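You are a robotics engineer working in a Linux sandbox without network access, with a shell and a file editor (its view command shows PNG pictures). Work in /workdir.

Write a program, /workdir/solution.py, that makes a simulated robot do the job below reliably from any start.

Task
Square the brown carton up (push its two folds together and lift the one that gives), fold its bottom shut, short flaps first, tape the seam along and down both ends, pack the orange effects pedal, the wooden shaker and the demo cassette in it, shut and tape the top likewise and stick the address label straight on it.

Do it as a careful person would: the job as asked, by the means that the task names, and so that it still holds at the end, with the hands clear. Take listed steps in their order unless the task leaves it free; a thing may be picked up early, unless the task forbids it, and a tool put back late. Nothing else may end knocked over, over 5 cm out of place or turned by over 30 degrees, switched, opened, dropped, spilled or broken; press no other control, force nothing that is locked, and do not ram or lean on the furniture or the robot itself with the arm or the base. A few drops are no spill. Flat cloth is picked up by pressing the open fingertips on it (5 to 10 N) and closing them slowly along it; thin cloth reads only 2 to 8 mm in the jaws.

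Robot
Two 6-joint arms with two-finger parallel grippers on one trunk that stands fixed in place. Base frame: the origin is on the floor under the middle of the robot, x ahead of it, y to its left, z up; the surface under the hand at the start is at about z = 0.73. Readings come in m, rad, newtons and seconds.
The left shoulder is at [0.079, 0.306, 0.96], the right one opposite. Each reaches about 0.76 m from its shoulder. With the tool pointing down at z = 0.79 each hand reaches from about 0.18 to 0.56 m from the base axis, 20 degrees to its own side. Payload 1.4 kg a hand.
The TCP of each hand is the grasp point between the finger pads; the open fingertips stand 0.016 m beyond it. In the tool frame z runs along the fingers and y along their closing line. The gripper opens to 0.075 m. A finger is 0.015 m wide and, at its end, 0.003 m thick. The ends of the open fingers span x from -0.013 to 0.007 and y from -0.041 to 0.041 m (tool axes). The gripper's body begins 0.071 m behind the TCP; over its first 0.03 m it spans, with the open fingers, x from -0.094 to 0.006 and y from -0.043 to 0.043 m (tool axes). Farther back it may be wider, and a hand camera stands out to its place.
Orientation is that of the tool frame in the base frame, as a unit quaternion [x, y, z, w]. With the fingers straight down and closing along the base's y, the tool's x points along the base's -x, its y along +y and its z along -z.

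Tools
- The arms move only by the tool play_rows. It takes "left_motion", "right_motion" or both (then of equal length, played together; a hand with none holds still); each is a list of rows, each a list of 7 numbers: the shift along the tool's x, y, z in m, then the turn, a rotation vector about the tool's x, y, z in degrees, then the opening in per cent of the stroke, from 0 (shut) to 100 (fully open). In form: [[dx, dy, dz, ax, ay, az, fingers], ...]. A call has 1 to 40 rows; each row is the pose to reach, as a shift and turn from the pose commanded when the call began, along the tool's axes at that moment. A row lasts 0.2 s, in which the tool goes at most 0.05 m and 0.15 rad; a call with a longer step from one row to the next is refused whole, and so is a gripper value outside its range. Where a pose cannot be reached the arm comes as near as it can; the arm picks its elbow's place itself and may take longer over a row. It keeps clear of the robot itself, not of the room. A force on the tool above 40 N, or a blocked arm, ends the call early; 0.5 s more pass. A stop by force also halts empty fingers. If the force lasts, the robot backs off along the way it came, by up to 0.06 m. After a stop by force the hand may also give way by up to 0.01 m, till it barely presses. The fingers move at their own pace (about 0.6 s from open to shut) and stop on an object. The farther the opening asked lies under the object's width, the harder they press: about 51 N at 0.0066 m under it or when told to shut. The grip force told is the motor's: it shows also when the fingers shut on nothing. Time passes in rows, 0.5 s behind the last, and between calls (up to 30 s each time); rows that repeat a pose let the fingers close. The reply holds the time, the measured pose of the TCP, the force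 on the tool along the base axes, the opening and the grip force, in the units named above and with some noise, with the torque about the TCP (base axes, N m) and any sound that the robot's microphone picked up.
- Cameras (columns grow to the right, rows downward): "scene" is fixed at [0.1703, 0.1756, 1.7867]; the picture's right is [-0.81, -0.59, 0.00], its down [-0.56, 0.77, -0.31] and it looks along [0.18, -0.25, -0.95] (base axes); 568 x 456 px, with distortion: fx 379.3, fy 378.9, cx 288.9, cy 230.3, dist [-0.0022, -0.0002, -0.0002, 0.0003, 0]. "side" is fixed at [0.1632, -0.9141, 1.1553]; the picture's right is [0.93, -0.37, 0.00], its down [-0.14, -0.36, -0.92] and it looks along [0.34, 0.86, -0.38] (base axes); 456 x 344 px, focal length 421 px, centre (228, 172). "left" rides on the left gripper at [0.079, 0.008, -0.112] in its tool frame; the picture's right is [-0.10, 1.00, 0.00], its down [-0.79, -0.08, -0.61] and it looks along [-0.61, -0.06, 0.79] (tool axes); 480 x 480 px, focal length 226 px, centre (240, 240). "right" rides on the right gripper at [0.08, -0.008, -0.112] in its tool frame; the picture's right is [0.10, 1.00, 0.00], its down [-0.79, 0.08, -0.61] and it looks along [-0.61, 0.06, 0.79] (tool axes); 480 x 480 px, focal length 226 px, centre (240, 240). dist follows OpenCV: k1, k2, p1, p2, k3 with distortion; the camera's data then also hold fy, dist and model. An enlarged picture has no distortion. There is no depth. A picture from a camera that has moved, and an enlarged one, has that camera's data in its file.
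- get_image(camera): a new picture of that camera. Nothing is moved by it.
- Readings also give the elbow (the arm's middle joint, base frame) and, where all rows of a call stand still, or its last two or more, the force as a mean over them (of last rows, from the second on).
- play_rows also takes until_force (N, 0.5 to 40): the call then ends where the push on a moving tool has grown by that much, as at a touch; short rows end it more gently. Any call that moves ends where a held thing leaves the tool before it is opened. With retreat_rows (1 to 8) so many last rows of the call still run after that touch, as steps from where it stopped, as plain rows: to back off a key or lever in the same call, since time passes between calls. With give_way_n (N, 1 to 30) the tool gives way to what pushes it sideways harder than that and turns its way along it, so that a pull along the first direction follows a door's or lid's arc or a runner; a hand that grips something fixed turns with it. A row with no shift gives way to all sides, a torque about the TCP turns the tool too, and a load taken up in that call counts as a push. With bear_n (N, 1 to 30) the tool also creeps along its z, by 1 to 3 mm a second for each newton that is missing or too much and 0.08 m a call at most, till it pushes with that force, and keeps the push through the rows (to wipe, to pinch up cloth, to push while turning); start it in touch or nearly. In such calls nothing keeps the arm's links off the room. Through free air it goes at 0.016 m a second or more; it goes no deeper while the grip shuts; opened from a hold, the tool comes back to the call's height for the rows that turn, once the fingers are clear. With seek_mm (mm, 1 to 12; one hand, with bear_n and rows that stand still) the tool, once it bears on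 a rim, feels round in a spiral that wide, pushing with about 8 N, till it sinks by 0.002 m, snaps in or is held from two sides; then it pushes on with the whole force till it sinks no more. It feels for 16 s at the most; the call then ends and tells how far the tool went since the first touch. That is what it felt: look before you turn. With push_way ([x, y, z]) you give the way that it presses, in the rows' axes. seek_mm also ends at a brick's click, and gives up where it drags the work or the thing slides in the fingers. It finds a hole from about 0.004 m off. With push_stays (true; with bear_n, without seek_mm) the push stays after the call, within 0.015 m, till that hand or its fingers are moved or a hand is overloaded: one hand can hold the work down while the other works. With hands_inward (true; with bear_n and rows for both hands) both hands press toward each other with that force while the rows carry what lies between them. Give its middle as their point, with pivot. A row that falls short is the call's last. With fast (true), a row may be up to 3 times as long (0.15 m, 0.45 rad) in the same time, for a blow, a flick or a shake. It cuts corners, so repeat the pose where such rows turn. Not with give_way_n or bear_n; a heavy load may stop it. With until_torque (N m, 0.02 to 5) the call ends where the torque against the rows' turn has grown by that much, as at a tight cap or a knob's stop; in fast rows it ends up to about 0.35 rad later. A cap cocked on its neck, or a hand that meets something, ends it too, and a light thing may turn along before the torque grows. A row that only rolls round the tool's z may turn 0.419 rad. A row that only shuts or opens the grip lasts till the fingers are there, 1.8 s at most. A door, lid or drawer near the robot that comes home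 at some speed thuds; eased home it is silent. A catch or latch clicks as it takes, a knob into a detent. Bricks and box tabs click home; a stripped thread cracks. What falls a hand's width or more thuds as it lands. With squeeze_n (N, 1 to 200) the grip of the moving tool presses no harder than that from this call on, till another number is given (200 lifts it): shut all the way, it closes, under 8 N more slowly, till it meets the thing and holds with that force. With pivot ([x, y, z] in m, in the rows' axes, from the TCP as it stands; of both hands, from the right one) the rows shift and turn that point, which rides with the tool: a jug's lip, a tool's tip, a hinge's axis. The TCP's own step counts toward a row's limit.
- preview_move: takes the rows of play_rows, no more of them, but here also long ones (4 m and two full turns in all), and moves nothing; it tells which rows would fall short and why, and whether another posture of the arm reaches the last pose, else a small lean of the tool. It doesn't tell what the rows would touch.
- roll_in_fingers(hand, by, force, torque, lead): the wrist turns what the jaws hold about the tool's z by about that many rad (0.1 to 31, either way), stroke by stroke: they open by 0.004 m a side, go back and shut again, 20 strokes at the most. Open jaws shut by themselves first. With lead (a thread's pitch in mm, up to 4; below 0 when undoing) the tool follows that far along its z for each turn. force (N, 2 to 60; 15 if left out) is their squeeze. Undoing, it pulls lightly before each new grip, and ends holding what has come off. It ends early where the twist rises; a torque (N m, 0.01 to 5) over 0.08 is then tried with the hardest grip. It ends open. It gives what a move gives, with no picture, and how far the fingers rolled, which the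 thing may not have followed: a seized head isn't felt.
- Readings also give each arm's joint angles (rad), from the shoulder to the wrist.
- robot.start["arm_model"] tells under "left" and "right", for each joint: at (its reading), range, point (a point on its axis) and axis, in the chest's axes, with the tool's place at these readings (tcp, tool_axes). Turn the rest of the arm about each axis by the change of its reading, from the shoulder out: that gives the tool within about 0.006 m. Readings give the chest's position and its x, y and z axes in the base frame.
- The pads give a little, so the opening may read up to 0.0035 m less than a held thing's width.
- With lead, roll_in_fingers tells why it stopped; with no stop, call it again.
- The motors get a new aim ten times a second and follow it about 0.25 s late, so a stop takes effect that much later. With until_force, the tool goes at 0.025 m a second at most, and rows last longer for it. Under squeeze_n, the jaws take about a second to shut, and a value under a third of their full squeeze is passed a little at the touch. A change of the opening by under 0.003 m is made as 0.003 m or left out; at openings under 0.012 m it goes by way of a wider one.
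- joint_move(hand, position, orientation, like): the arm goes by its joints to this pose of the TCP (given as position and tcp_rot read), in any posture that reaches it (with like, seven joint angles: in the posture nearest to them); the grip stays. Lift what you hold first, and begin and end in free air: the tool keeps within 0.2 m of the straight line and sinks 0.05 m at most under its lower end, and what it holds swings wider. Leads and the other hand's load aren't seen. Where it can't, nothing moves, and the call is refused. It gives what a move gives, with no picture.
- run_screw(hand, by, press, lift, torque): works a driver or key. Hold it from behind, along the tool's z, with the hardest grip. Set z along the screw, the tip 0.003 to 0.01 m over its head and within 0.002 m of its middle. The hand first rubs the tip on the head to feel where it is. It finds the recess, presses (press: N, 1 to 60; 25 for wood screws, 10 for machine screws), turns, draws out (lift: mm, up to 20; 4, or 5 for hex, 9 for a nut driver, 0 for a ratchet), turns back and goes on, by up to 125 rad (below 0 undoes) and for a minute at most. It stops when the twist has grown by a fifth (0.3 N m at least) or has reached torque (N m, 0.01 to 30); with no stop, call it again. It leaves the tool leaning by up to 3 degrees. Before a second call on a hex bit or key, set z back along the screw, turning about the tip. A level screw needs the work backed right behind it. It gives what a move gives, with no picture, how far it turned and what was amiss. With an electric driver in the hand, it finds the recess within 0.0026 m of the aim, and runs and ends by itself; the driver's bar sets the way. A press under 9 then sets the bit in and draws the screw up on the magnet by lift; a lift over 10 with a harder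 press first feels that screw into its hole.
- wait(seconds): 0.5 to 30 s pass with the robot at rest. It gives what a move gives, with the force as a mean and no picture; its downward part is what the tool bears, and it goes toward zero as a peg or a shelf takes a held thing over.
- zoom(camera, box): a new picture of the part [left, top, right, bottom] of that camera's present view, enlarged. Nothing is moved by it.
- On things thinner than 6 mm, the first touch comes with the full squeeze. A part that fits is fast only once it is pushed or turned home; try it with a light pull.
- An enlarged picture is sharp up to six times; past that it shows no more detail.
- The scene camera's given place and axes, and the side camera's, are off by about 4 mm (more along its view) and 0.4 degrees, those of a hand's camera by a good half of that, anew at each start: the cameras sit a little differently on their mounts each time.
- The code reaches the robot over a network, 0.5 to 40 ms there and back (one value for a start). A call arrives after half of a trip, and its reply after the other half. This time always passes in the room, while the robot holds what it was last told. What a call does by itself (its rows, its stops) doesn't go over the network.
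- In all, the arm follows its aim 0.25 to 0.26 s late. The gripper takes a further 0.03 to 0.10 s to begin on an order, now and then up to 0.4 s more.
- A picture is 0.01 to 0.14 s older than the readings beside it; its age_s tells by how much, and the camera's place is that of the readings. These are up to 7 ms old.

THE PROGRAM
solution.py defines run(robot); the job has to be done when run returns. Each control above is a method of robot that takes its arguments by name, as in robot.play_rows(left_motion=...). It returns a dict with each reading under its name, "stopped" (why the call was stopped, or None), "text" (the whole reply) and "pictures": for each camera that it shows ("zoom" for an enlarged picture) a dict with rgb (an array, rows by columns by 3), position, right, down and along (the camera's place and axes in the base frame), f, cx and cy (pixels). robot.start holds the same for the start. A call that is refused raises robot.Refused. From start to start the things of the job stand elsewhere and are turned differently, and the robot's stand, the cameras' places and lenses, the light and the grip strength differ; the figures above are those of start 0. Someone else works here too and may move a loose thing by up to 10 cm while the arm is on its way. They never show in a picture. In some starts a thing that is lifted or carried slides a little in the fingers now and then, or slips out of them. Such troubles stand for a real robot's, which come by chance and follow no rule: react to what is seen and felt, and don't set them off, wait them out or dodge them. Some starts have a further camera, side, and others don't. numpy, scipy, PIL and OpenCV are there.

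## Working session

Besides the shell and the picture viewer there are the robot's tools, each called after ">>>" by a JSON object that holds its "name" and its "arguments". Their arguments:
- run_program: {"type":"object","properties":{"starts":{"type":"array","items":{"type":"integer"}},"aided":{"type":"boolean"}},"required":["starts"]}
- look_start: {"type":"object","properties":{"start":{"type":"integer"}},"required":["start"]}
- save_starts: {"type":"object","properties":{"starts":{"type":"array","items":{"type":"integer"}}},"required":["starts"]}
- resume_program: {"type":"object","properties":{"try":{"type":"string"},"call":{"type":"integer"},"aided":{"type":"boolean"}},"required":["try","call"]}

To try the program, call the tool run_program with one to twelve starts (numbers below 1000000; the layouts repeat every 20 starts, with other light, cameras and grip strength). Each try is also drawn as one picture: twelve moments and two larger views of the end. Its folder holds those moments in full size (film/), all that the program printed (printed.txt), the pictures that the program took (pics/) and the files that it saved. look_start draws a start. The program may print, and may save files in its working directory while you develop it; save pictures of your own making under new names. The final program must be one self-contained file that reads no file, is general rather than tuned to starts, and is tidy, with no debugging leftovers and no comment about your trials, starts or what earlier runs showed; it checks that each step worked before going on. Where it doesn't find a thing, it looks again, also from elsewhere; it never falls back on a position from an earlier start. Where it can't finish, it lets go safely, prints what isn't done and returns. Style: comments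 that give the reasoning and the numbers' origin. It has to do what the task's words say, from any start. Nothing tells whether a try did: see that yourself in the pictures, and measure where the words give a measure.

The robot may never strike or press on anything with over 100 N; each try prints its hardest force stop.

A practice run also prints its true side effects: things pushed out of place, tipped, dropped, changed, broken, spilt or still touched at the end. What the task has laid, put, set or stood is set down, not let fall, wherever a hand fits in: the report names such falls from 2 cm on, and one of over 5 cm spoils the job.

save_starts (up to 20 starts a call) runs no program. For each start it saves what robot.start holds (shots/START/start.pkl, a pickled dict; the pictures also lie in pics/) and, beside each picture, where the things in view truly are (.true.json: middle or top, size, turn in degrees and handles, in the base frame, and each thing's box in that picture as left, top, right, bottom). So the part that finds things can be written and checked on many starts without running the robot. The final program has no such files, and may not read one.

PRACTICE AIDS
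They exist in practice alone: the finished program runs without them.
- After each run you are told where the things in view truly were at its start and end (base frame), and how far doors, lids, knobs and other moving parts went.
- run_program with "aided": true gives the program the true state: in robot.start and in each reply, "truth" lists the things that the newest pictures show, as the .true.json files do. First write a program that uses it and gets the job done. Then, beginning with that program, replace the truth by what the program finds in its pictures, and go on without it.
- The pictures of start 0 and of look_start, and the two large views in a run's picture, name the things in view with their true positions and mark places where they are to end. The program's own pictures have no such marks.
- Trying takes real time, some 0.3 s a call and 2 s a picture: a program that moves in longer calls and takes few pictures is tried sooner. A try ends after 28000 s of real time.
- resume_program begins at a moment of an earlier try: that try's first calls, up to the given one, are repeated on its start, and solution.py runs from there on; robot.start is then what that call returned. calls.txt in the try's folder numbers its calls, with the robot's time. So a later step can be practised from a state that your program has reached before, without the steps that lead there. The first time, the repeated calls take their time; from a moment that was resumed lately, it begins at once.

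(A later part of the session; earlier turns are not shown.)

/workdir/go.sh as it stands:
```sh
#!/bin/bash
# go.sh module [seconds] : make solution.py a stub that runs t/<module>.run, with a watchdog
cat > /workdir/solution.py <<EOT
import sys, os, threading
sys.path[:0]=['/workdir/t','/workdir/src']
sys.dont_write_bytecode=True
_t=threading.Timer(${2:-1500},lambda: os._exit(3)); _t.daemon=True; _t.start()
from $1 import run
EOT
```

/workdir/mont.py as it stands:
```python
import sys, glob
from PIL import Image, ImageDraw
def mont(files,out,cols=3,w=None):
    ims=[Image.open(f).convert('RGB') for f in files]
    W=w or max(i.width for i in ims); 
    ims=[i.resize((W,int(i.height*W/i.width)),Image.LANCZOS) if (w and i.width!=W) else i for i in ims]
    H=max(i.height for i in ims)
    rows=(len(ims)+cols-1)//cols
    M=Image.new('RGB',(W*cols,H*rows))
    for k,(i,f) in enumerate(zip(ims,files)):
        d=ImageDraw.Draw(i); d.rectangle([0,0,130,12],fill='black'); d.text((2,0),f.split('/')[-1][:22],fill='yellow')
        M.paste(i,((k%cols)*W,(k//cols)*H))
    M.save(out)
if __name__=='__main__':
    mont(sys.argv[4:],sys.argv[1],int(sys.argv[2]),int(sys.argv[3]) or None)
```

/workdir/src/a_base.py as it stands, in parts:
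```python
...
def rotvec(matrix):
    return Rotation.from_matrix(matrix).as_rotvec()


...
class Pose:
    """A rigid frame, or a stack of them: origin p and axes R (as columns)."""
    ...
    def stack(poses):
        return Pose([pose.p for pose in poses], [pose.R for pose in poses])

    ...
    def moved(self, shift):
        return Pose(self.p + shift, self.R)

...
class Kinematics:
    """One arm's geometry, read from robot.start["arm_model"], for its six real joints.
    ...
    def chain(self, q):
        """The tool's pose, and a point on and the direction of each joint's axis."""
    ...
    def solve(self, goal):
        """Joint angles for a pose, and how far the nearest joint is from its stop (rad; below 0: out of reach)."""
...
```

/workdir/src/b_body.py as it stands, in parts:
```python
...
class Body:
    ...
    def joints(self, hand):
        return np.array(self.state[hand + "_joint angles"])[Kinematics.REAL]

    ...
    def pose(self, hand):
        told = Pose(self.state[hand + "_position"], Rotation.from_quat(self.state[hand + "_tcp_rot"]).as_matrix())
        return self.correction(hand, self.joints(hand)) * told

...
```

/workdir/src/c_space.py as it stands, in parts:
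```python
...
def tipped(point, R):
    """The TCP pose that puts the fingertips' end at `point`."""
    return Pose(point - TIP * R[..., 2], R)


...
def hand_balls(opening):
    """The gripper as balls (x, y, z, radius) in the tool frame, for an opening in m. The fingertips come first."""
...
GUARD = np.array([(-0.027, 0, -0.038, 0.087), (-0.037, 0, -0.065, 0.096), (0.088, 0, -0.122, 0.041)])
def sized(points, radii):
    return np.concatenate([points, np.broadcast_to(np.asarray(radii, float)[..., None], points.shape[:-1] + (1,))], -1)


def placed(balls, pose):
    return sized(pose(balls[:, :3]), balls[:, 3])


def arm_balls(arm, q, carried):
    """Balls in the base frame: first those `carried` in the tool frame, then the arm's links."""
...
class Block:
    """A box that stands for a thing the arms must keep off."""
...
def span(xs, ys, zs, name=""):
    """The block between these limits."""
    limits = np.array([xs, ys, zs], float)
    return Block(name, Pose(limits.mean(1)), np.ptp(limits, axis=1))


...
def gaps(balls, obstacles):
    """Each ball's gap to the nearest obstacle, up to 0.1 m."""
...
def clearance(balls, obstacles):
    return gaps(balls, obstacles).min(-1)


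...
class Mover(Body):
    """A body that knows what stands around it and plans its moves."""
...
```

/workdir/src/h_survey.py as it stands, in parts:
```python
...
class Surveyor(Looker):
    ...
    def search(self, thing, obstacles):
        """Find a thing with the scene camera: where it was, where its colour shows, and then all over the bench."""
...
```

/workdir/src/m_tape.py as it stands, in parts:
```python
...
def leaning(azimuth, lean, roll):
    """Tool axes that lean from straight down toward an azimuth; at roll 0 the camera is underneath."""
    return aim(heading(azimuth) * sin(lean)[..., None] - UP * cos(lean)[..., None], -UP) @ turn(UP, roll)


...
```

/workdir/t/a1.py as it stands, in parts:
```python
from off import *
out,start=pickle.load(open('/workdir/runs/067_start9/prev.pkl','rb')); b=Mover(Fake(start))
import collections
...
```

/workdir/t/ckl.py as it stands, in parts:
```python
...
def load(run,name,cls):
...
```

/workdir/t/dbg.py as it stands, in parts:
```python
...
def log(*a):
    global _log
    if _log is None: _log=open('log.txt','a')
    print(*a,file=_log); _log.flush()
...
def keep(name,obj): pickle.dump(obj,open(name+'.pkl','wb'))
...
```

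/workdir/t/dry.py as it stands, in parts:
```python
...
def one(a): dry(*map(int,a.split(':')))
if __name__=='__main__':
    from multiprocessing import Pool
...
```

```bash
cd /workdir; cat > t/q5.py <<'E'
from dbg import *
from n_turn import *
def run(robot):
    b=Mover(robot); rng=np.random.default_rng(int(b.pose('left').p[1]*1e6)%1000); out=[]; t0=time.time(); shown=0
    def rows(h,poses):
        S=b.cmd[h].inv()*Pose.stack(poses); return np.column_stack([S.p,rotvec(S.R)/DEG,0*S.p[:,0]+50]).tolist()
    for k in range(200000):
        if len(out)>=350 or time.time()-t0>330: break
        h=HANDS[int(rng.random()<.6)]; arm=b.arm[h]; sg=1 if h=='left' else -1
        P=tipped(vec(rng.uniform(.16,.42),sg*rng.uniform(-.1,.55),rng.uniform(.735,.92)),leaning(*np.array([rng.uniform(-180,180),rng.uniform(0,88),rng.uniform(-180,180)])))
        q,m=arm.solve(P)
        if m<0.06: continue
        # come in along a straight line from ahead and above
        way=[P.moved(s*vec(0.1,0,0.02)) for s in np.linspace(1,0,26)]
        W=Pose.stack(way); Q,M=arm.solve(W)
        if M.min()<0.06: continue
        B=arm_balls(arm,Q,hand_balls(0.04))
        c=np.minimum(clearance(placed(GUARD,W),b.core),clearance(B[:,-11:],b.core+b.trunk[:1])-0.03)
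        if c[0]<0.03 or c[-1]>0.0 or B[-1,:,2].min()<0.73: continue
        q0=b.joints(h)
        lead=[arm.chain(q0+s*(Q[0]-q0))[0] for s in (.25,.5,.75,1,1)]
        try: r=robot.preview_move(**{h+'_motion':rows(h,lead+way)})
        except robot.Refused as e: log('refused',str(e)[:200]); continue
        if shown<3: log(r['text'][:900]); shown+=1
        out.append((h,Q,r['text']))
    keep('prev',(robot.start['arm_model'],robot.start['chest position'],out)); log(len(out),time.time()-t0)
E
./go.sh q5 900
```

```text
(no output)
```

>>> {"name": "run_program", "arguments": {"starts": [9,6,1], "aided": true}}

```text
start 9: the program ran to its end; ended at 19 s after 350 calls; force stops 0; side effects: none; picture: runs/096_start9/film.png
truly, at the start (base frame, m): brown carton middle [0.375, -0.185, 0.732], turned -90.0 degrees; orange effects pedal middle [0.564, -0.095, 0.749], turned -102.0 degrees; brown carton inside top [0.33, -0.185, 0.808], turned -90.0 degrees; wooden shaker middle [0.364, 0.108, 0.748], turned -13.0 degrees; demo cassette middle [0.565, -0.26, 0.765], turned -88.0 degrees; address label middle [0.5, 0.055, 0.805], turned -90.0 degrees; woofer middle [0.315, 0.365, 0.759], turned -90.0 degrees; brass thumb nut middle [0.295, 0.463, 0.737], turned -90.0 degrees; brass thumb nut middle [0.35, 0.463, 0.737], turned -90.0 degrees; woofer ring middle [0.315, 0.245, 0.735], turned -90.0 degrees; plywood frame middle [0.49, 0.385, 0.742], turned 0.0 degrees; brown carton left bottom flap middle [0.29, -0.155, 0.738], turned to 0.0 degrees (shut 90.0, open 0.0); brown carton front bottom flap middle [0.286, -0.185, 0.732], turned to 0.0 degrees (shut 90.0, open 0.0); brown carton left wall middle [0.375, -0.155, 0.738], turned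 to 2.0 degrees (shut 90.0, open 0.0); brown carton back bottom flap middle [0.286, -0.335, 0.741], turned to 0.0 degrees (shut 90.0, open 0.0); brown carton back wall middle [0.375, -0.335, 0.741], turned to 178.0 degrees (shut 90.0, open 0.0)
truly, at the end (base frame, m): brown carton middle [0.375, -0.185, 0.732], turned -90.0 degrees; orange effects pedal middle [0.564, -0.095, 0.749], turned -102.0 degrees; brown carton inside top [0.33, -0.185, 0.808], turned -90.0 degrees; wooden shaker middle [0.364, 0.108, 0.748], turned -13.0 degrees; demo cassette middle [0.565, -0.26, 0.765], turned -88.0 degrees; address label middle [0.5, 0.055, 0.805], turned -90.0 degrees; woofer middle [0.315, 0.365, 0.759], turned -90.0 degrees; brass thumb nut middle [0.295, 0.463, 0.737], turned -90.0 degrees; brass thumb nut middle [0.35, 0.463, 0.737], turned -90.0 degrees; woofer ring middle [0.315, 0.245, 0.735], turned -90.0 degrees; plywood frame middle [0.49, 0.385, 0.742], turned 0.0 degrees; brown carton left bottom flap middle [0.29, -0.155, 0.738], turned to 0.0 degrees (shut 90.0, open 0.0); brown carton front bottom flap middle [0.286, -0.185, 0.732], turned to 0.0 degrees (shut 90.0, open 0.0); brown carton left wall middle [0.375, -0.155, 0.738], turned to 2.0 degrees (shut 90.0, open 0.0); brown carton back bottom flap middle [0.286, -0.335, 0.741], turned to 0.0 degrees (shut 90.0, open 0.0); brown carton back wall middle [0.375, -0.335, 0.741], turned to 178.0 degrees (shut 90.0, open 0.0)
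truly, parts that move: brown carton left bottom flap turns from 90 (shut) to 0 (open) degrees: 0 at the start, 0 to 0 on the way, 0 at the end; brown carton front bottom flap turns from 90 (shut) to 0 (open) degrees: 0 at the start, 0 to 0 on the way, 0 at the end; brown carton left wall turns from 90 (shut) to 0 (open) degrees: 2 at the start, 2 to 2 on the way, 2 at the end; brown carton back bottom flap turns from 90 (shut) to 0 (open) degrees: 0 at the start, 0 to 0 on the way, 0 at the end; brown carton back wall turns from 90 (shut) to 0 (open) degrees: 178 at the start, 178 to 178 on the way, 178 at the end

start 6: the program ran to its end; ended at 15 s after 350 calls; force stops 0; side effects: none; picture: runs/096_start6/film.png
truly, at the start (base frame, m): brown carton middle [0.387, -0.152, 0.732], turned -118.0 degrees; orange effects pedal middle [0.282, 0.041, 0.749], turned -116.0 degrees; brown carton inside top [0.347, -0.131, 0.808], turned -118.0 degrees; wooden shaker middle [0.301, 0.171, 0.748], turned 129.0 degrees; demo cassette middle [0.56, -0.266, 0.765], turned -91.0 degrees; address label middle [0.473, 0.094, 0.805], turned -119.0 degrees; brown carton back wall middle [0.317, -0.284, 0.741], turned to 178.0 degrees (shut 90.0, open 0.0); brown carton back top flap middle [0.396, -0.326, 0.741], turned to 0.0 degrees (shut 90.0, open 0.0); brown carton back bottom flap middle [0.238, -0.243, 0.741], turned to 0.0 degrees (shut 90.0, open 0.0); brown carton front top flap middle [0.465, -0.193, 0.732], turned to 0.0 degrees (shut 90.0, open 0.0); brown carton left wall middle [0.401, -0.125, 0.738], turned to 2.0 degrees (shut 90.0, open 0.0); brown carton left top flap middle [0.476, -0.164, 0.738], turned to 0.0 degrees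 (shut 90.0, open 0.0); brown carton front bottom flap middle [0.308, -0.11, 0.732], turned to 0.0 degrees (shut 90.0, open 0.0); brown carton left bottom flap middle [0.325, -0.085, 0.738], turned to 0.0 degrees (shut 90.0, open 0.0); red tape gun middle [0.432, -0.489, 0.759], turned 20.0 degrees; label feeder middle [0.496, 0.081, 0.767], turned -119.0 degrees
truly, at the end (base frame, m): brown carton middle [0.387, -0.152, 0.732], turned -118.0 degrees; orange effects pedal middle [0.282, 0.041, 0.749], turned -116.0 degrees; brown carton inside top [0.347, -0.131, 0.808], turned -118.0 degrees; wooden shaker middle [0.301, 0.171, 0.748], turned 129.0 degrees; demo cassette middle [0.56, -0.266, 0.765], turned -91.0 degrees; address label middle [0.473, 0.094, 0.805], turned -119.0 degrees; brown carton back wall middle [0.317, -0.284, 0.741], turned to 178.0 degrees (shut 90.0, open 0.0); brown carton back top flap middle [0.396, -0.326, 0.741], turned to 0.0 degrees (shut 90.0, open 0.0); brown carton back bottom flap middle [0.238, -0.243, 0.741], turned to 0.0 degrees (shut 90.0, open 0.0); brown carton front top flap middle [0.465, -0.193, 0.732], turned to 0.0 degrees (shut 90.0, open 0.0); brown carton left wall middle [0.401, -0.125, 0.738], turned to 2.0 degrees (shut 90.0, open 0.0); brown carton left top flap middle [0.476, -0.164, 0.738], turned to 0.0 degrees (shut 90.0, open 0.0); brown carton front bottom flap middle [0.308, -0.11, 0.732], turned to 0.0 degrees (shut 90.0, open 0.0); brown carton left bottom flap middle [0.325, -0.085, 0.738], turned to 0.0 degrees (shut 90.0, open 0.0); red tape gun middle [0.432, -0.489, 0.759], turned 20.0 degrees; label feeder middle [0.496, 0.081, 0.767], turned -119.0 degrees
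truly, parts that move: brown carton back wall turns from 90 (shut) to 0 (open) degrees: 178 at the start, 178 to 178 on the way, 178 at the end; brown carton back top flap turns from 90 (shut) to 0 (open) degrees: 0 at the start, 0 to 0 on the way, 0 at the end; brown carton back bottom flap turns from 90 (shut) to 0 (open) degrees: 0 at the start, 0 to 0 on the way, 0 at the end; brown carton front top flap turns from 90 (shut) to 0 (open) degrees: 0 at the start, 0 to 0 on the way, 0 at the end; brown carton left wall turns from 90 (shut) to 0 (open) degrees: 2 at the start, 2 to 2 on the way, 2 at the end; brown carton left top flap turns from 90 (shut) to 0 (open) degrees: 0 at the start, 0 to 0 on the way, 0 at the end; brown carton front bottom flap turns from 90 (shut) to 0 (open) degrees: 0 at the start, 0 to 0 on the way, 0 at the end; brown carton left bottom flap turns from 90 (shut) to 0 (open) degrees: 0 at the start, 0 to 0 on the way, 0 at the end

start 1: the program ran to its end; ended at 18 s after 350 calls; force stops 0; side effects: none; picture: runs/096_start1/film.png
truly, at the start (base frame, m): brown carton middle [0.369, -0.127, 0.732], turned -85.0 degrees; orange effects pedal middle [0.484, 0.063, 0.749], turned 8.0 degrees; brown carton inside top [0.324, -0.13, 0.808], turned -85.0 degrees; wooden shaker middle [0.323, 0.118, 0.748], turned 21.0 degrees; demo cassette middle [0.591, -0.09, 0.765], turned -116.0 degrees; address label middle [0.591, 0.115, 0.805], turned -70.0 degrees; brown carton front bottom flap middle [0.28, -0.134, 0.732], turned to 0.0 degrees (shut 90.0, open 0.0); brown carton left bottom flap middle [0.282, -0.104, 0.738], turned to 0.0 degrees (shut 90.0, open 0.0); brown carton left wall middle [0.366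, -0.097, 0.738], turned to 2.0 degrees (shut 90.0, open 0.0); brown carton back bottom flap middle [0.293, -0.283, 0.741], turned to 0.0 degrees (shut 90.0, open 0.0); woofer ring middle [0.365, 0.295, 0.735], turned -90.0 degrees; brown carton back wall middle [0.381, -0.276, 0.741], turned to 178.0 degrees (shut 90.0, open 0.0); brown carton right bottom flap middle [0.299, -0.313, 0.734], turned to -0.0 degrees (shut 90.0, open 0.0); brown carton left top flap middle [0.451, -0.089, 0.738], turned to 0.0 degrees (shut 90.0, open 0.0); brown carton front top flap middle [0.457, -0.119, 0.732], turned to 0.0 degrees (shut 90.0, open 0.0); brown carton back top flap middle [0.47, -0.268, 0.741], turned to 0.0 degrees (shut 90.0, open 0.0)
truly, at the end (base frame, m): brown carton middle [0.369, -0.127, 0.732], turned -85.0 degrees; orange effects pedal middle [0.484, 0.063, 0.749], turned 8.0 degrees; brown carton inside top [0.324, -0.13, 0.808], turned -85.0 degrees; wooden shaker middle [0.323, 0.118, 0.748], turned 21.0 degrees; demo cassette middle [0.591, -0.09, 0.765], turned -116.0 degrees; address label middle [0.591, 0.115, 0.805], turned -70.0 degrees; brown carton front bottom flap middle [0.28, -0.134, 0.732], turned to 0.0 degrees (shut 90.0, open 0.0); brown carton left bottom flap middle [0.282, -0.104, 0.738], turned to 0.0 degrees (shut 90.0, open 0.0); brown carton left wall middle [0.366, -0.097, 0.738], turned to 2.0 degrees (shut 90.0, open 0.0); brown carton back bottom flap middle [0.293, -0.283, 0.741], turned to 0.0 degrees (shut 90.0, open 0.0); woofer ring middle [0.365, 0.295, 0.735], turned -90.0 degrees; brown carton back wall middle [0.381, -0.276, 0.741], turned to 178.0 degrees (shut 90.0, open 0.0); brown carton right bottom flap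 middle [0.299, -0.313, 0.734], turned to -0.0 degrees (shut 90.0, open 0.0); brown carton left top flap middle [0.451, -0.089, 0.738], turned to 0.0 degrees (shut 90.0, open 0.0); brown carton front top flap middle [0.457, -0.119, 0.732], turned to 0.0 degrees (shut 90.0, open 0.0); brown carton back top flap middle [0.47, -0.268, 0.741], turned to 0.0 degrees (shut 90.0, open 0.0)
truly, parts that move: brown carton front bottom flap turns from 90 (shut) to 0 (open) degrees: 0 at the start, 0 to 0 on the way, 0 at the end; brown carton left bottom flap turns from 90 (shut) to 0 (open) degrees: 0 at the start, 0 to 0 on the way, 0 at the end; brown carton left wall turns from 90 (shut) to 0 (open) degrees: 2 at the start, 2 to 2 on the way, 2 at the end; brown carton back bottom flap turns from 90 (shut) to 0 (open) degrees: 0 at the start, 0 to 0 on the way, 0 at the end; brown carton back wall turns from 90 (shut) to 0 (open) degrees: 178 at the start, 178 to 178 on the way, 178 at the end; brown carton right bottom flap turns from 90 (shut) to 0 (open) degrees: -0 at the start, -0 to -0 on the way, -0 at the end; brown carton left top flap turns from 90 (shut) to 0 (open) degrees: 0 at the start, 0 to 0 on the way, 0 at the end; brown carton front top flap turns from 90 (shut) to 0 (open) degrees: 0 at the start, 0 to 0 on the way, 0 at the end
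```

```bash
cd /workdir; head -c 1200 runs/096_start9/log.txt; cat > t/p17.py <<'E'
from dbg import *
from n_turn import *
import pickle,glob
D=[]
for d in sorted(glob.glob('/workdir/runs/096_*')):
    model,chest,out=pickle.load(open(d+'/prev.pkl','rb'))
    arms={h:Kinematics(model[h],Pose(chest)) for h in HANDS}
    for h,Q,text in out:
        D.append((d[-7:],arms[h],h,Q,text))
if __name__=='__main__':
    import collections
    print(collections.Counter(re.sub(r'[\d.]+','#',t)[:260] for *_,t in D).most_common(8))
    print([np.round(a.base,3) for _,a,*_ in D[::175]])
E
cd t; python3 p17.py
```

```text
right hand would fall short: row 31 (row 31: the arm would meet the robot's body; short by 0.003 m and 0.0 rad; no clear posture reaches the last pose from here; it does with the tool turned by [-0.157, 0.157, -0.14] rad about the base axes)
right hand would fall short: row 21, 22, 23, 24, 25, 26, 27, 28, 29, 30, 31 (row 21: the arm would meet the robot's body; short by 0.005 m and 0.0 rad; no clear posture reaches the last pose from here)
right hand would fall short: row 28, 29, 30, 31 (row 28: the arm would meet the robot's body; short by 0.006 m and 0.0 rad; no clear posture reaches the last pose from here; it does with the tool turned by [0.105, 0.506, 0.0] rad about the base axes)
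350 84.71376752853394Traceback (most recent call last):
  File "/workdir/t/p17.py", line 1, in <module>
    from dbg import *
  File "/workdir/t/dbg.py", line 2, in <module>
    from h_survey import *
ModuleNotFoundError: No module named 'h_survey'
```

```bash
cd /workdir/t; sed -i '1s/.*/from ckl import */' p17.py; python3 p17.py; cat > p18.py <<'E'
from p17 import *
from scipy.optimize import least_squares
# per sample: index of first short row on the way (0..25) or None
S=[]
for d,arm,h,Q,text in D:
    m=re.search(r'short: row ([\d, ]+) \(row \d+: ([^;]*);',text)
    if m:
        rows=[int(x) for x in m.group(1).split(',')]
        if 'body' not in m.group(2): continue
        k=31
        if 31 not in rows: continue
        while k-1 in rows: k-=1
        if k<=6: continue
        S.append((arm,Q,k-6))
    else: S.append((arm,Q,None))
hit=[(a,Q[k]) for a,Q,k in S if k is not None]; free=[(a,Q[-1]) for a,Q,k in S if k is None]+[(a,Q[k-1]) for a,Q,k in S if k is not None]
def core(a):
    x,z=a.base[[0,2]]
    return [span((-0.2,x+0.078),(-0.4,0.4),(0,z-0.117))]+[Block('p',Pose(vec(x,s*abs(a.base[1]),z)-0.02*UP),(0.055,0.055,0.09)) for s in(-1,1)]
def cl(a,q): return clearance(placed(GUARD,a.chain(q)[0]),core(a))
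if __name__=='__main__':
    H=np.array([cl(*x) for x in hit]); F=np.array([cl(*x) for x in free])
    print(len(H),len(F),np.round(1000*np.percentile(H,[0,5,25,50,75,90,95,100])),np.round(1000*np.percentile(F,[0,1,5,10,25,50])))
    for i in np.argsort(-H)[:25]:
        a,q=hit[i]; P=a.chain(q)[0]; B=arm_balls(a,q,hand_balls(0.04)); g=gaps(B,core(a)); j=g.argmin()
        print(round(1000*H[i]),np.round(P.p,3),np.round(P.R[:,2],2),np.round(q,1),j,round(1000*g[j]),np.round(B[j],3))
E
python3 p18.py
```

```text
[('every row is in reach', 137), ('right hand would fall short: row #, #, #, #, #, #, #, #, #, #, #, #, #, #, #, #, #, #, #, #, #, #, #, #, #, #, #, #, # (row #: the arm would meet the other arm; short by # m and # rad; no clear posture reaches the last pose from here)', 38), ("right hand would fall short: row #, #, #, #, #, #, #, #, # (row #: the arm would meet the robot's body; short by # m and # rad; no clear posture reaches the last pose from here)", 22), ("right hand would fall short: row #, #, #, #, #, #, #, #, #, # (row #: the arm would meet the robot's body; short by # m and # rad; no clear posture reaches the last pose from here)", 22), ('right hand would fall short: row #, #, #, #, #, #, #, #, #, #, #, #, #, #, #, #, #, #, #, #, #, #, #, #, #, #, #, #, # (row #: the arm would meet the other arm; short by # m and # rad; no clear posture reaches the last pose from here; it does with the tool tur', 21), ("right hand would fall short: row #, #, #, #, #, #, #, #, #, #, #, # (row #: the arm would meet the robot's body; short by # m and # rad; no clear posture reaches the last pose from here)", 19), ("right hand would fall short: row #, #, # (row #: the arm would meet the robot's body; short by # m and # rad; no clear posture reaches the last pose from here; it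 does with the tool turned by [-#, #, -#] rad about the base axes)", 19), ("left hand would fall short: row #, #, #, #, #, #, #, #, #, #, # (row #: the arm would meet the robot's body; short by # m and # rad; no clear posture reaches the last pose from here)", 18)]
[array([ 0.06, -0.3 ,  0.96]), array([ 0.06, -0.3 ,  0.96]), array([0.06, 0.3 , 0.96]), array([ 0.06, -0.3 ,  0.96]), array([ 0.06, -0.3 ,  0.96]), array([0.06, 0.3 , 0.96])]
795 932 [-39. -17.  -8.  -3.   2.   7.  10. 100.] [-49. -26. -15. -11.  -5.  -0.]
100 [ 0.378 -0.091  0.809] [ 0.81 -0.46 -0.36] [ 1.1  0.9  2.1 -1.   2.2 -1.5] 74 35 [0.191 0.009 0.892 0.037]
93 [ 0.38  -0.329  0.805] [ 0.86  0.35 -0.38] [-0.6  0.9  2.8 -1.4  0.7  1.8] 74 31 [ 0.192 -0.389  0.885  0.037]
90 [ 0.385 -0.06   0.789] [ 0.93 -0.17 -0.31] [ 1.1  0.9  2.2 -0.7  2.7 -1.4] 74 35 [ 0.204 -0.039  0.872  0.037]
82 [ 0.389 -0.004  0.771] [ 0.95  0.02 -0.3 ] [ 1.   0.9  2.4 -1.1  2.5  1.5] 74 35 [0.201 0.084 0.878 0.037]
51 [ 0.348 -0.061  0.81 ] [ 0.9  -0.1  -0.43] [ 1.1  0.7  2.3 -0.5  2.6 -1.2] 62 26 [ 0.193 -0.007  0.859  0.031]
33 [0.335 0.022 0.769] [ 0.89  0.01 -0.46] [ 1.2  0.8  2.2 -0.4  2.5 -0.4] 62 28 [ 0.195 -0.021  0.859  0.031]
28 [ 0.313 -0.132  0.765] [ 0.73 -0.09 -0.67] [ 1.1  0.6  2.5 -0.4  2.3 -0.9] 62 24 [ 0.188 -0.075  0.867  0.031]
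23 [0.294 0.22  0.789] [ 0.6   0.56 -0.57] [ 1.   0.7  2.4  0.3  2.5 -0.7] 62 30 [0.197 0.093 0.855 0.031]
23 [0.316 0.131 0.8  ] [ 0.59  0.7  -0.41] [ 1.1  1.   1.9  1.   2.6 -1.2] 62 24 [0.193 0.015 0.831 0.031]
23 [0.313 0.245 0.76 ] [ 0.69 -0.41 -0.6 ] [-0.3  0.9  3.  -1.4  0.9  1.3] 74 30 [0.167 0.337 0.904 0.037]
22 [ 0.267 -0.505  0.761] [ 0.69 -0.26 -0.68] [-0.8  0.6  3.  -1.2  1.2 -1.6] 62 29 [ 0.175 -0.425  0.883  0.031]
17 [ 0.31  -0.285  0.817] [ 0.78 -0.54 -0.31] [ 0.8  0.7  2.8 -0.8  2.8 -0.9] 62 30 [ 0.198 -0.159  0.853  0.031]
16 [ 0.322 -0.037  0.85 ] [ 0.81 -0.38 -0.44] [ 1.3  0.7  2.   0.7  2.7 -1.6] 77 16 [0.181 0.072 0.873 0.036]
15 [0.27  0.43  0.798] [ 0.44 -0.62 -0.65] [-1.2  0.7  2.2  0.8  0.9  1.3] 47 55 [0.166 0.464 0.798 0.015]
15 [0.263 0.381 0.886] [ 0.43 -0.66 -0.62] [-1.1  0.4  2.3  1.   0.8  0.8] 47 54 [0.181 0.45  0.863 0.015]
14 [ 0.223 -0.442  0.762] [-0.  0. -1.] [-0.9  0.3  2.5  0.4  1.6  0.9] 40 50 [ 0.187 -0.443  0.828  0.015]
14 [ 0.283 -0.395  0.789] [ 0.29  0.53 -0.8 ] [-1.   0.5  2.4  0.6  1.   1.5] 43 46 [ 0.185 -0.439  0.807  0.015]
14 [0.233 0.395 0.825] [ 0.34 -0.73 -0.59] [-1.1  0.7  2.1  1.   0.9  0. ] 36 50 [0.19  0.435 0.835 0.013]
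14 [ 0.223 -0.431  0.837] [ 0.51  0.56 -0.65] [-1.3  0.5  2.2  0.9  0.9  0.2] 32 52 [ 0.17  -0.456  0.852  0.013]
13 [ 0.222 -0.377  0.884] [ 0.15 -0.36 -0.92] [-0.3 -0.4  2.5  0.8  1.9  0.5] 67 34 [ 0.143 -0.279  0.969  0.022]
13 [ 0.27  -0.397  0.757] [-0.03  0.14 -0.99] [-0.7  0.3  2.5  0.4  1.5  1.8] 43 43 [ 0.188 -0.43   0.822  0.015]
13 [ 0.209 -0.249  0.899] [ 0.03  0.04 -1.  ] [ 0.  -0.6  2.6  1.1  1.5  1.9] 43 47 [ 0.15  -0.317  0.961  0.015]
13 [0.233 0.454 0.817] [ 0.39 -0.23 -0.89] [-1.2  0.3  2.4  0.5  1.1  1. ] 44 54 [0.177 0.452 0.867 0.015]
12 [ 0.27  -0.423  0.839] [ 0.61  0.73 -0.32] [-1.2  0.9  2.1  1.1  0.6  0.7] 43 52 [ 0.177 -0.455  0.792  0.015]
12 [0.281 0.388 0.826] [ 0.19 -0.59 -0.79] [-0.9  0.4  2.3  0.9  1.   1.6] 47 40 [0.184 0.426 0.858 0.015]
```

```bash
cd /workdir/t; cat > p19.py <<'E'
from p18 import *
def prep(L):
    P=[];W=[];Y=[]
    for a,q in L:
        pose,pts,_=a.chain(q); P.append(pose); W.append(pts[3]); Y.append(pts[4])
    return Pose.stack(P),np.array(W),np.array(Y)
Hs,Fs=prep(hit),prep(free)
def model(x,S):
    P,W,Y=S
    G=np.column_stack([x[0:12:3],np.zeros(4),x[1:12:3],x[2:12:3]])
    B=np.concatenate([placed(G,P),sized(W[:,None],[x[12]])],1)
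    c=[span((-0.2,0.138),(-x[13],x[13]),(0,x[14]))]+[Block('p',Pose(vec(0.06,s*0.3,0.94)),(x[15],x[15],x[16])) for s in(-1,1)]
    return clearance(B,c)
def res(x): return np.r_[np.maximum(model(x,Hs)+0.001,0),np.minimum(model(x,Fs),0)*0.6]
x0=np.r_[GUARD[:,[0,2,3]].ravel(),-0.044,-0.166,0.058,0.072,0.41,0.843,0.055,0.09]
for x in (x0,least_squares(res,x0,loss='soft_l1',f_scale=0.004,x_scale=0.01).x):
    print(np.round(x,4).tolist()); print(np.round(1000*np.percentile(model(x,Hs),[0,5,25,50,75,90,95,99,100])),np.round(1000*np.percentile(model(x,Fs),[0,1,5,10,25,50])))
H=model(x,Hs)
for i in np.argsort(-H)[:8]:
    a,q=hit[i]; P=a.chain(q)[0]; B=arm_balls(a,q,hand_balls(0.04)); g=gaps(B,core(a)); j=g.argmin()
    print(round(1000*H[i]),np.round(P.p,3),np.round(P.R[:,2],2),np.round(q,1),j,round(1000*g[j]),np.round(B[j],3))
E
timeout 500 python3 p19.py
```

```text
[-0.027, -0.038, 0.087, -0.037, -0.065, 0.096, 0.088, -0.122, 0.041, -0.044, -0.166, 0.058, 0.072, 0.41, 0.843, 0.055, 0.09]
[-39. -17.  -8.  -3.   1.   6.   8.  11.  13.] [-49. -28. -16. -11.  -5.  -0.]
[-0.0191, -0.0212, 0.0773, -0.0402, -0.0678, 0.0989, 0.088, -0.1203, 0.0415, -0.0427, -0.1616, 0.0645, 0.0754, 0.4146, 0.8385, 0.054, 0.0927]
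[-36. -17.  -8.  -3.   1.   4.   6.   9.  13.] [-49. -27. -16. -11.  -5.  -0.]
13 [ 0.222 -0.377  0.884] [ 0.15 -0.36 -0.92] [-0.3 -0.4  2.5  0.8  1.9  0.5] 67 34 [ 0.143 -0.279  0.969  0.022]
12 [ 0.208 -0.362  0.862] [ 0.01 -0.06 -1.  ] [-0.4 -0.2  2.5  0.8  1.6  0.3] 67 33 [ 0.143 -0.3    0.985  0.022]
10 [0.179 0.329 0.899] [-0.06 -0.1  -0.99] [-0.  -0.5  2.5  1.2  1.5 -1.3] 0 47 [0.156 0.326 0.888 0.002]
9 [ 0.254 -0.44   0.762] [ 0.31 -0.04 -0.95] [-0.8  0.3  2.6  0.1  1.4  0.3] 67 29 [ 0.182 -0.358  0.869  0.022]
9 [ 0.209 -0.249  0.899] [ 0.03  0.04 -1.  ] [ 0.  -0.6  2.6  1.1  1.5  1.9] 43 47 [ 0.15  -0.317  0.961  0.015]
9 [0.231 0.381 0.86 ] [ 0.12  0.35 -0.93] [-0.2 -0.2  2.5  0.6  1.9  0.2] 67 30 [0.14  0.306 0.956 0.022]
9 [ 0.289 -0.419  0.809] [ 0.77  0.05 -0.63] [-1.   0.2  2.8 -0.4  0.8  0.5] 67 26 [ 0.174 -0.344  0.874  0.022]
9 [0.288 0.029 0.769] [ 0.47  0.23 -0.85] [ 1.   0.5  2.3 -0.2  1.8  1.8] 67 28 [0.181 0.07  0.869 0.022]
```

```bash
cd /workdir; python3 mont.py v/a.png 4 400 runs/095_start5/label_hangs.png runs/095_start9/label_hangs.png $(ls runs/095_start5/pics/*scene*.png | tail -1) $(ls runs/095_start9/pics/*scene*.png | tail -1); cat src/h_survey.py
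```

```text
from g_things import *

BENCH_TOP = span((0.0, 1.2), (-1.0, 1.0), (BENCH - 0.3, BENCH), "bench")
# Before the things are known, the arms keep above all that may lie on the bench.
UNKNOWN = span((0.0, 1.2), (-1.0, 1.0), (BENCH - 0.3, BENCH + 0.09), "low things")
# The part of the bench on which the job's things may lie.
WORK_AREA = np.array([(x, y, BENCH) for x in np.linspace(0.25, 0.65, 6) for y in np.linspace(-0.55, 0.25, 11)])


def around(point, radius):
    return point + radius * heading(np.arange(0, 360, 45))


class Surveyor(Looker):
    """A robot that finds the job's things and keeps track of them."""

    def __init__(self, robot):
        super().__init__(robot)
        self.things = the_things()
        self.carton = self.things["carton"]
        self.ground = Ground(self.develop("scene", self.lens["scene"]), [])

    def on_bench(self, *but):
        return [thing for thing in self.things.values() if thing.frame is not None and thing not in but]

    def obstacles(self, *but):
        """All that the arms must keep off, but for the things named."""
        return [BENCH_TOP] + self.ground.blocks + [block for thing in self.on_bench(*but) for block in thing.solid()]

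    def face(self, hand, point, normal):
        """Show a point to the hand's camera, as nearly from along `normal` as there is room for."""
        poses, ease = self.showing(hand, point, self.obstacles())
        way = np.linalg.norm(self.arm[hand].solve(poses)[0] - self.joints(hand), axis=1)
        score = np.minimum(4 * ease, 2) + 2 * unit((poses * CAMERA[hand]).p - point) @ normal - 0.1 * way
        self.move({hand: [0.0]})
        self.travel(hand, poses[int(score.argmax())], self.obstacles())
        self.wait()

    def possible(self, point):
        """Whether one of the job's things can be at this point: on the bench, within reach, not in a sign."""
        signs = [block for block in self.ground.blocks if block.name == "sign"]
        reach = min(np.linalg.norm(point - arm.base) for arm in self.arm.values())
        return self.ground.depth(point) > -0.02 and reach < 0.78 and point[1] < 0.35 and clearance(sized(point, 0)[None], signs) > 0

    def search(self, thing, obstacles):
        """Find a thing with the scene camera: where it was, where its colour shows, and then all over the bench."""
        others = [hull for other in self.on_bench(thing) for hull in other.shape()]
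        radius = 0.07 + np.ptp(np.vstack(thing.hulls), axis=0).max() / 2

        def spots():
            if thing.frame is not None:
                self.clear_view(np.vstack(thing.shape()), obstacles)
                yield thing.middle()
            self.clear_view(WORK_AREA, obstacles)
            yield from thing.hints(self.look(), self.possible, others)[:10]
            yield from (vec(x, y, BENCH) for x in (0.22, 0.37, 0.52, 0.67) for y in np.arange(-0.55, 0.3, 0.16))

        for spot in spots():
            found = thing.candidates(self.look("scene", around(spot, radius)), self.possible, others)
            if found:
                close = self.look("scene", np.vstack(thing.shape(flat_pose(*found[0][0]))))
                place, match = thing.fit([close], found[0][0], others, (0.005, 0.005, 4))
                if match > 0.65:
                    thing.frame = flat_pose(*place)
                    # With a whole part of it outside the picture, a thing might be turned any way.
                    view = self.expected("scene")
                    pixels = view.pixel(np.array([hull.mean(0) for hull in thing.shape()]))
                    return thing is self.carton or ((pixels > 0) & (pixels < view.size)).all()
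        return False

    def search_by_hand(self, thing, obstacles):
        """Look for a thing with the hands' cameras, which see behind what hides it from the scene camera."""
        others = [hull for other in self.on_bench(thing) for hull in other.shape()]
        spots = [] if thing.frame is None else [thing.middle()]
        for spot in spots + [vec(0.4, y, BENCH) for y in (-0.15, 0.1, -0.4)]:
            hand = HANDS[int(spot[1] < -0.05)]
            for pose in self.viewpoints(hand, spot, obstacles + [UNKNOWN], 3):
                self.travel(hand, pose, obstacles + [UNKNOWN])
                self.wait()
                picture = self.look(hand)
                found = thing.candidates(picture, self.possible, others)
                if found and found[0][1] > 0.6:
                    thing.frame = flat_pose(*thing.fit([picture], found[0][0], others, (0.005, 0.005, 4))[0])
                    return True
            self.park(hand, obstacles + [UNKNOWN])
        return False

    def find(self, thing, obstacles=None):
        obstacles = self.obstacles() if obstacles is None else obstacles
        if not (self.search(thing, obstacles) or self.search_by_hand(thing, obstacles)):
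            raise Failed(f"the {thing.name} is not to be seen")
        # Carton and label look the same when turned half round; the one lies with x to the right, the other with x ahead.
        if thing is self.carton and thing.frame.R[1, 0] > 0 or thing.name == "label" and thing.frame.R[0, 0] < 0:
            thing.frame = thing.frame.turned(UP, 180, thing.middle())

    def track(self, *stances):
        """Look where the carton has got to. If it isn't as expected, it may also be in one of these other stances."""
        carton = self.carton
        others = [hull for other in self.on_bench(carton) for hull in other.shape()]

        def close_look():
            self.clear_view(np.vstack([np.vstack(carton.shape())[::3], carton.middle()]), self.obstacles())
            points = np.vstack([around(corner, 0.04) for corner in carton.solid()[0].corners()])
            return carton.track(self.look("scene", points), others)

        if close_look() > 0.93:
            return
        self.clear_view(WORK_AREA, self.obstacles())
        wide = self.look("scene", around(carton.middle(), 0.38))
        guesses = [(carton.track(wide, others), carton), *carton.guesses(wide, (carton.stance,) + stances, self.possible, others)]
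        carton.__dict__.update(max(guesses, key=lambda guess: guess[0])[1].__dict__)
        if close_look() < 0.82:
            raise Failed("the carton does not lie or stand as it should")

    def survey(self):
        """Calibrate arms and cameras on the flat carton, then find everything."""
        flat = self.carton
        for h in HANDS:
            self.park(h, [UNKNOWN] + self.ground.blocks, WORK_AREA)
        self.move({h: [0.0] for h in HANDS})
        self.ground = Ground(self.look(), [])
        rough = [UNKNOWN] + self.ground.blocks
        for _ in range(3):
            self.find(flat, rough)
            before, shots = flat.frame, []
            for h in HANDS:
                for pose in self.viewpoints(h, flat.middle(), rough, 6):
                    self.travel(h, pose, rough)
                    self.wait()
                    shots.append((h, self.joints(h), self.look(h)))
                self.park(h, rough, WORK_AREA)
            self.find(flat, rough)
            if before.gap(flat.frame)[0] > 0.004:
                continue  # someone has moved it in between
            shots.append(("scene", None, self.look("scene", np.vstack(flat.shape()))))
            told = {h: self.read[h].chain(self.arm[h].solve(self.cmd[h])[0])[0] for h in HANDS}
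            place, share = self.calibrate(place_of(flat.frame), shots)
            self.cmd = {h: self.correction(h, self.read[h].solve(told[h])[0]) * told[h] for h in HANDS}
            if share > 0.5:
                break
        else:
            raise Failed("the cameras could not be calibrated")
        flat.frame = flat_pose(*place)
        for thing in list(self.things.values())[1:]:
            self.find(thing, rough)
            thing.home = thing.frame
        self.clear_view(WORK_AREA, rough)
        self.ground = Ground(self.look(), [np.vstack([block.corners() for block in thing.solid()]) for thing in self.on_bench()])
```

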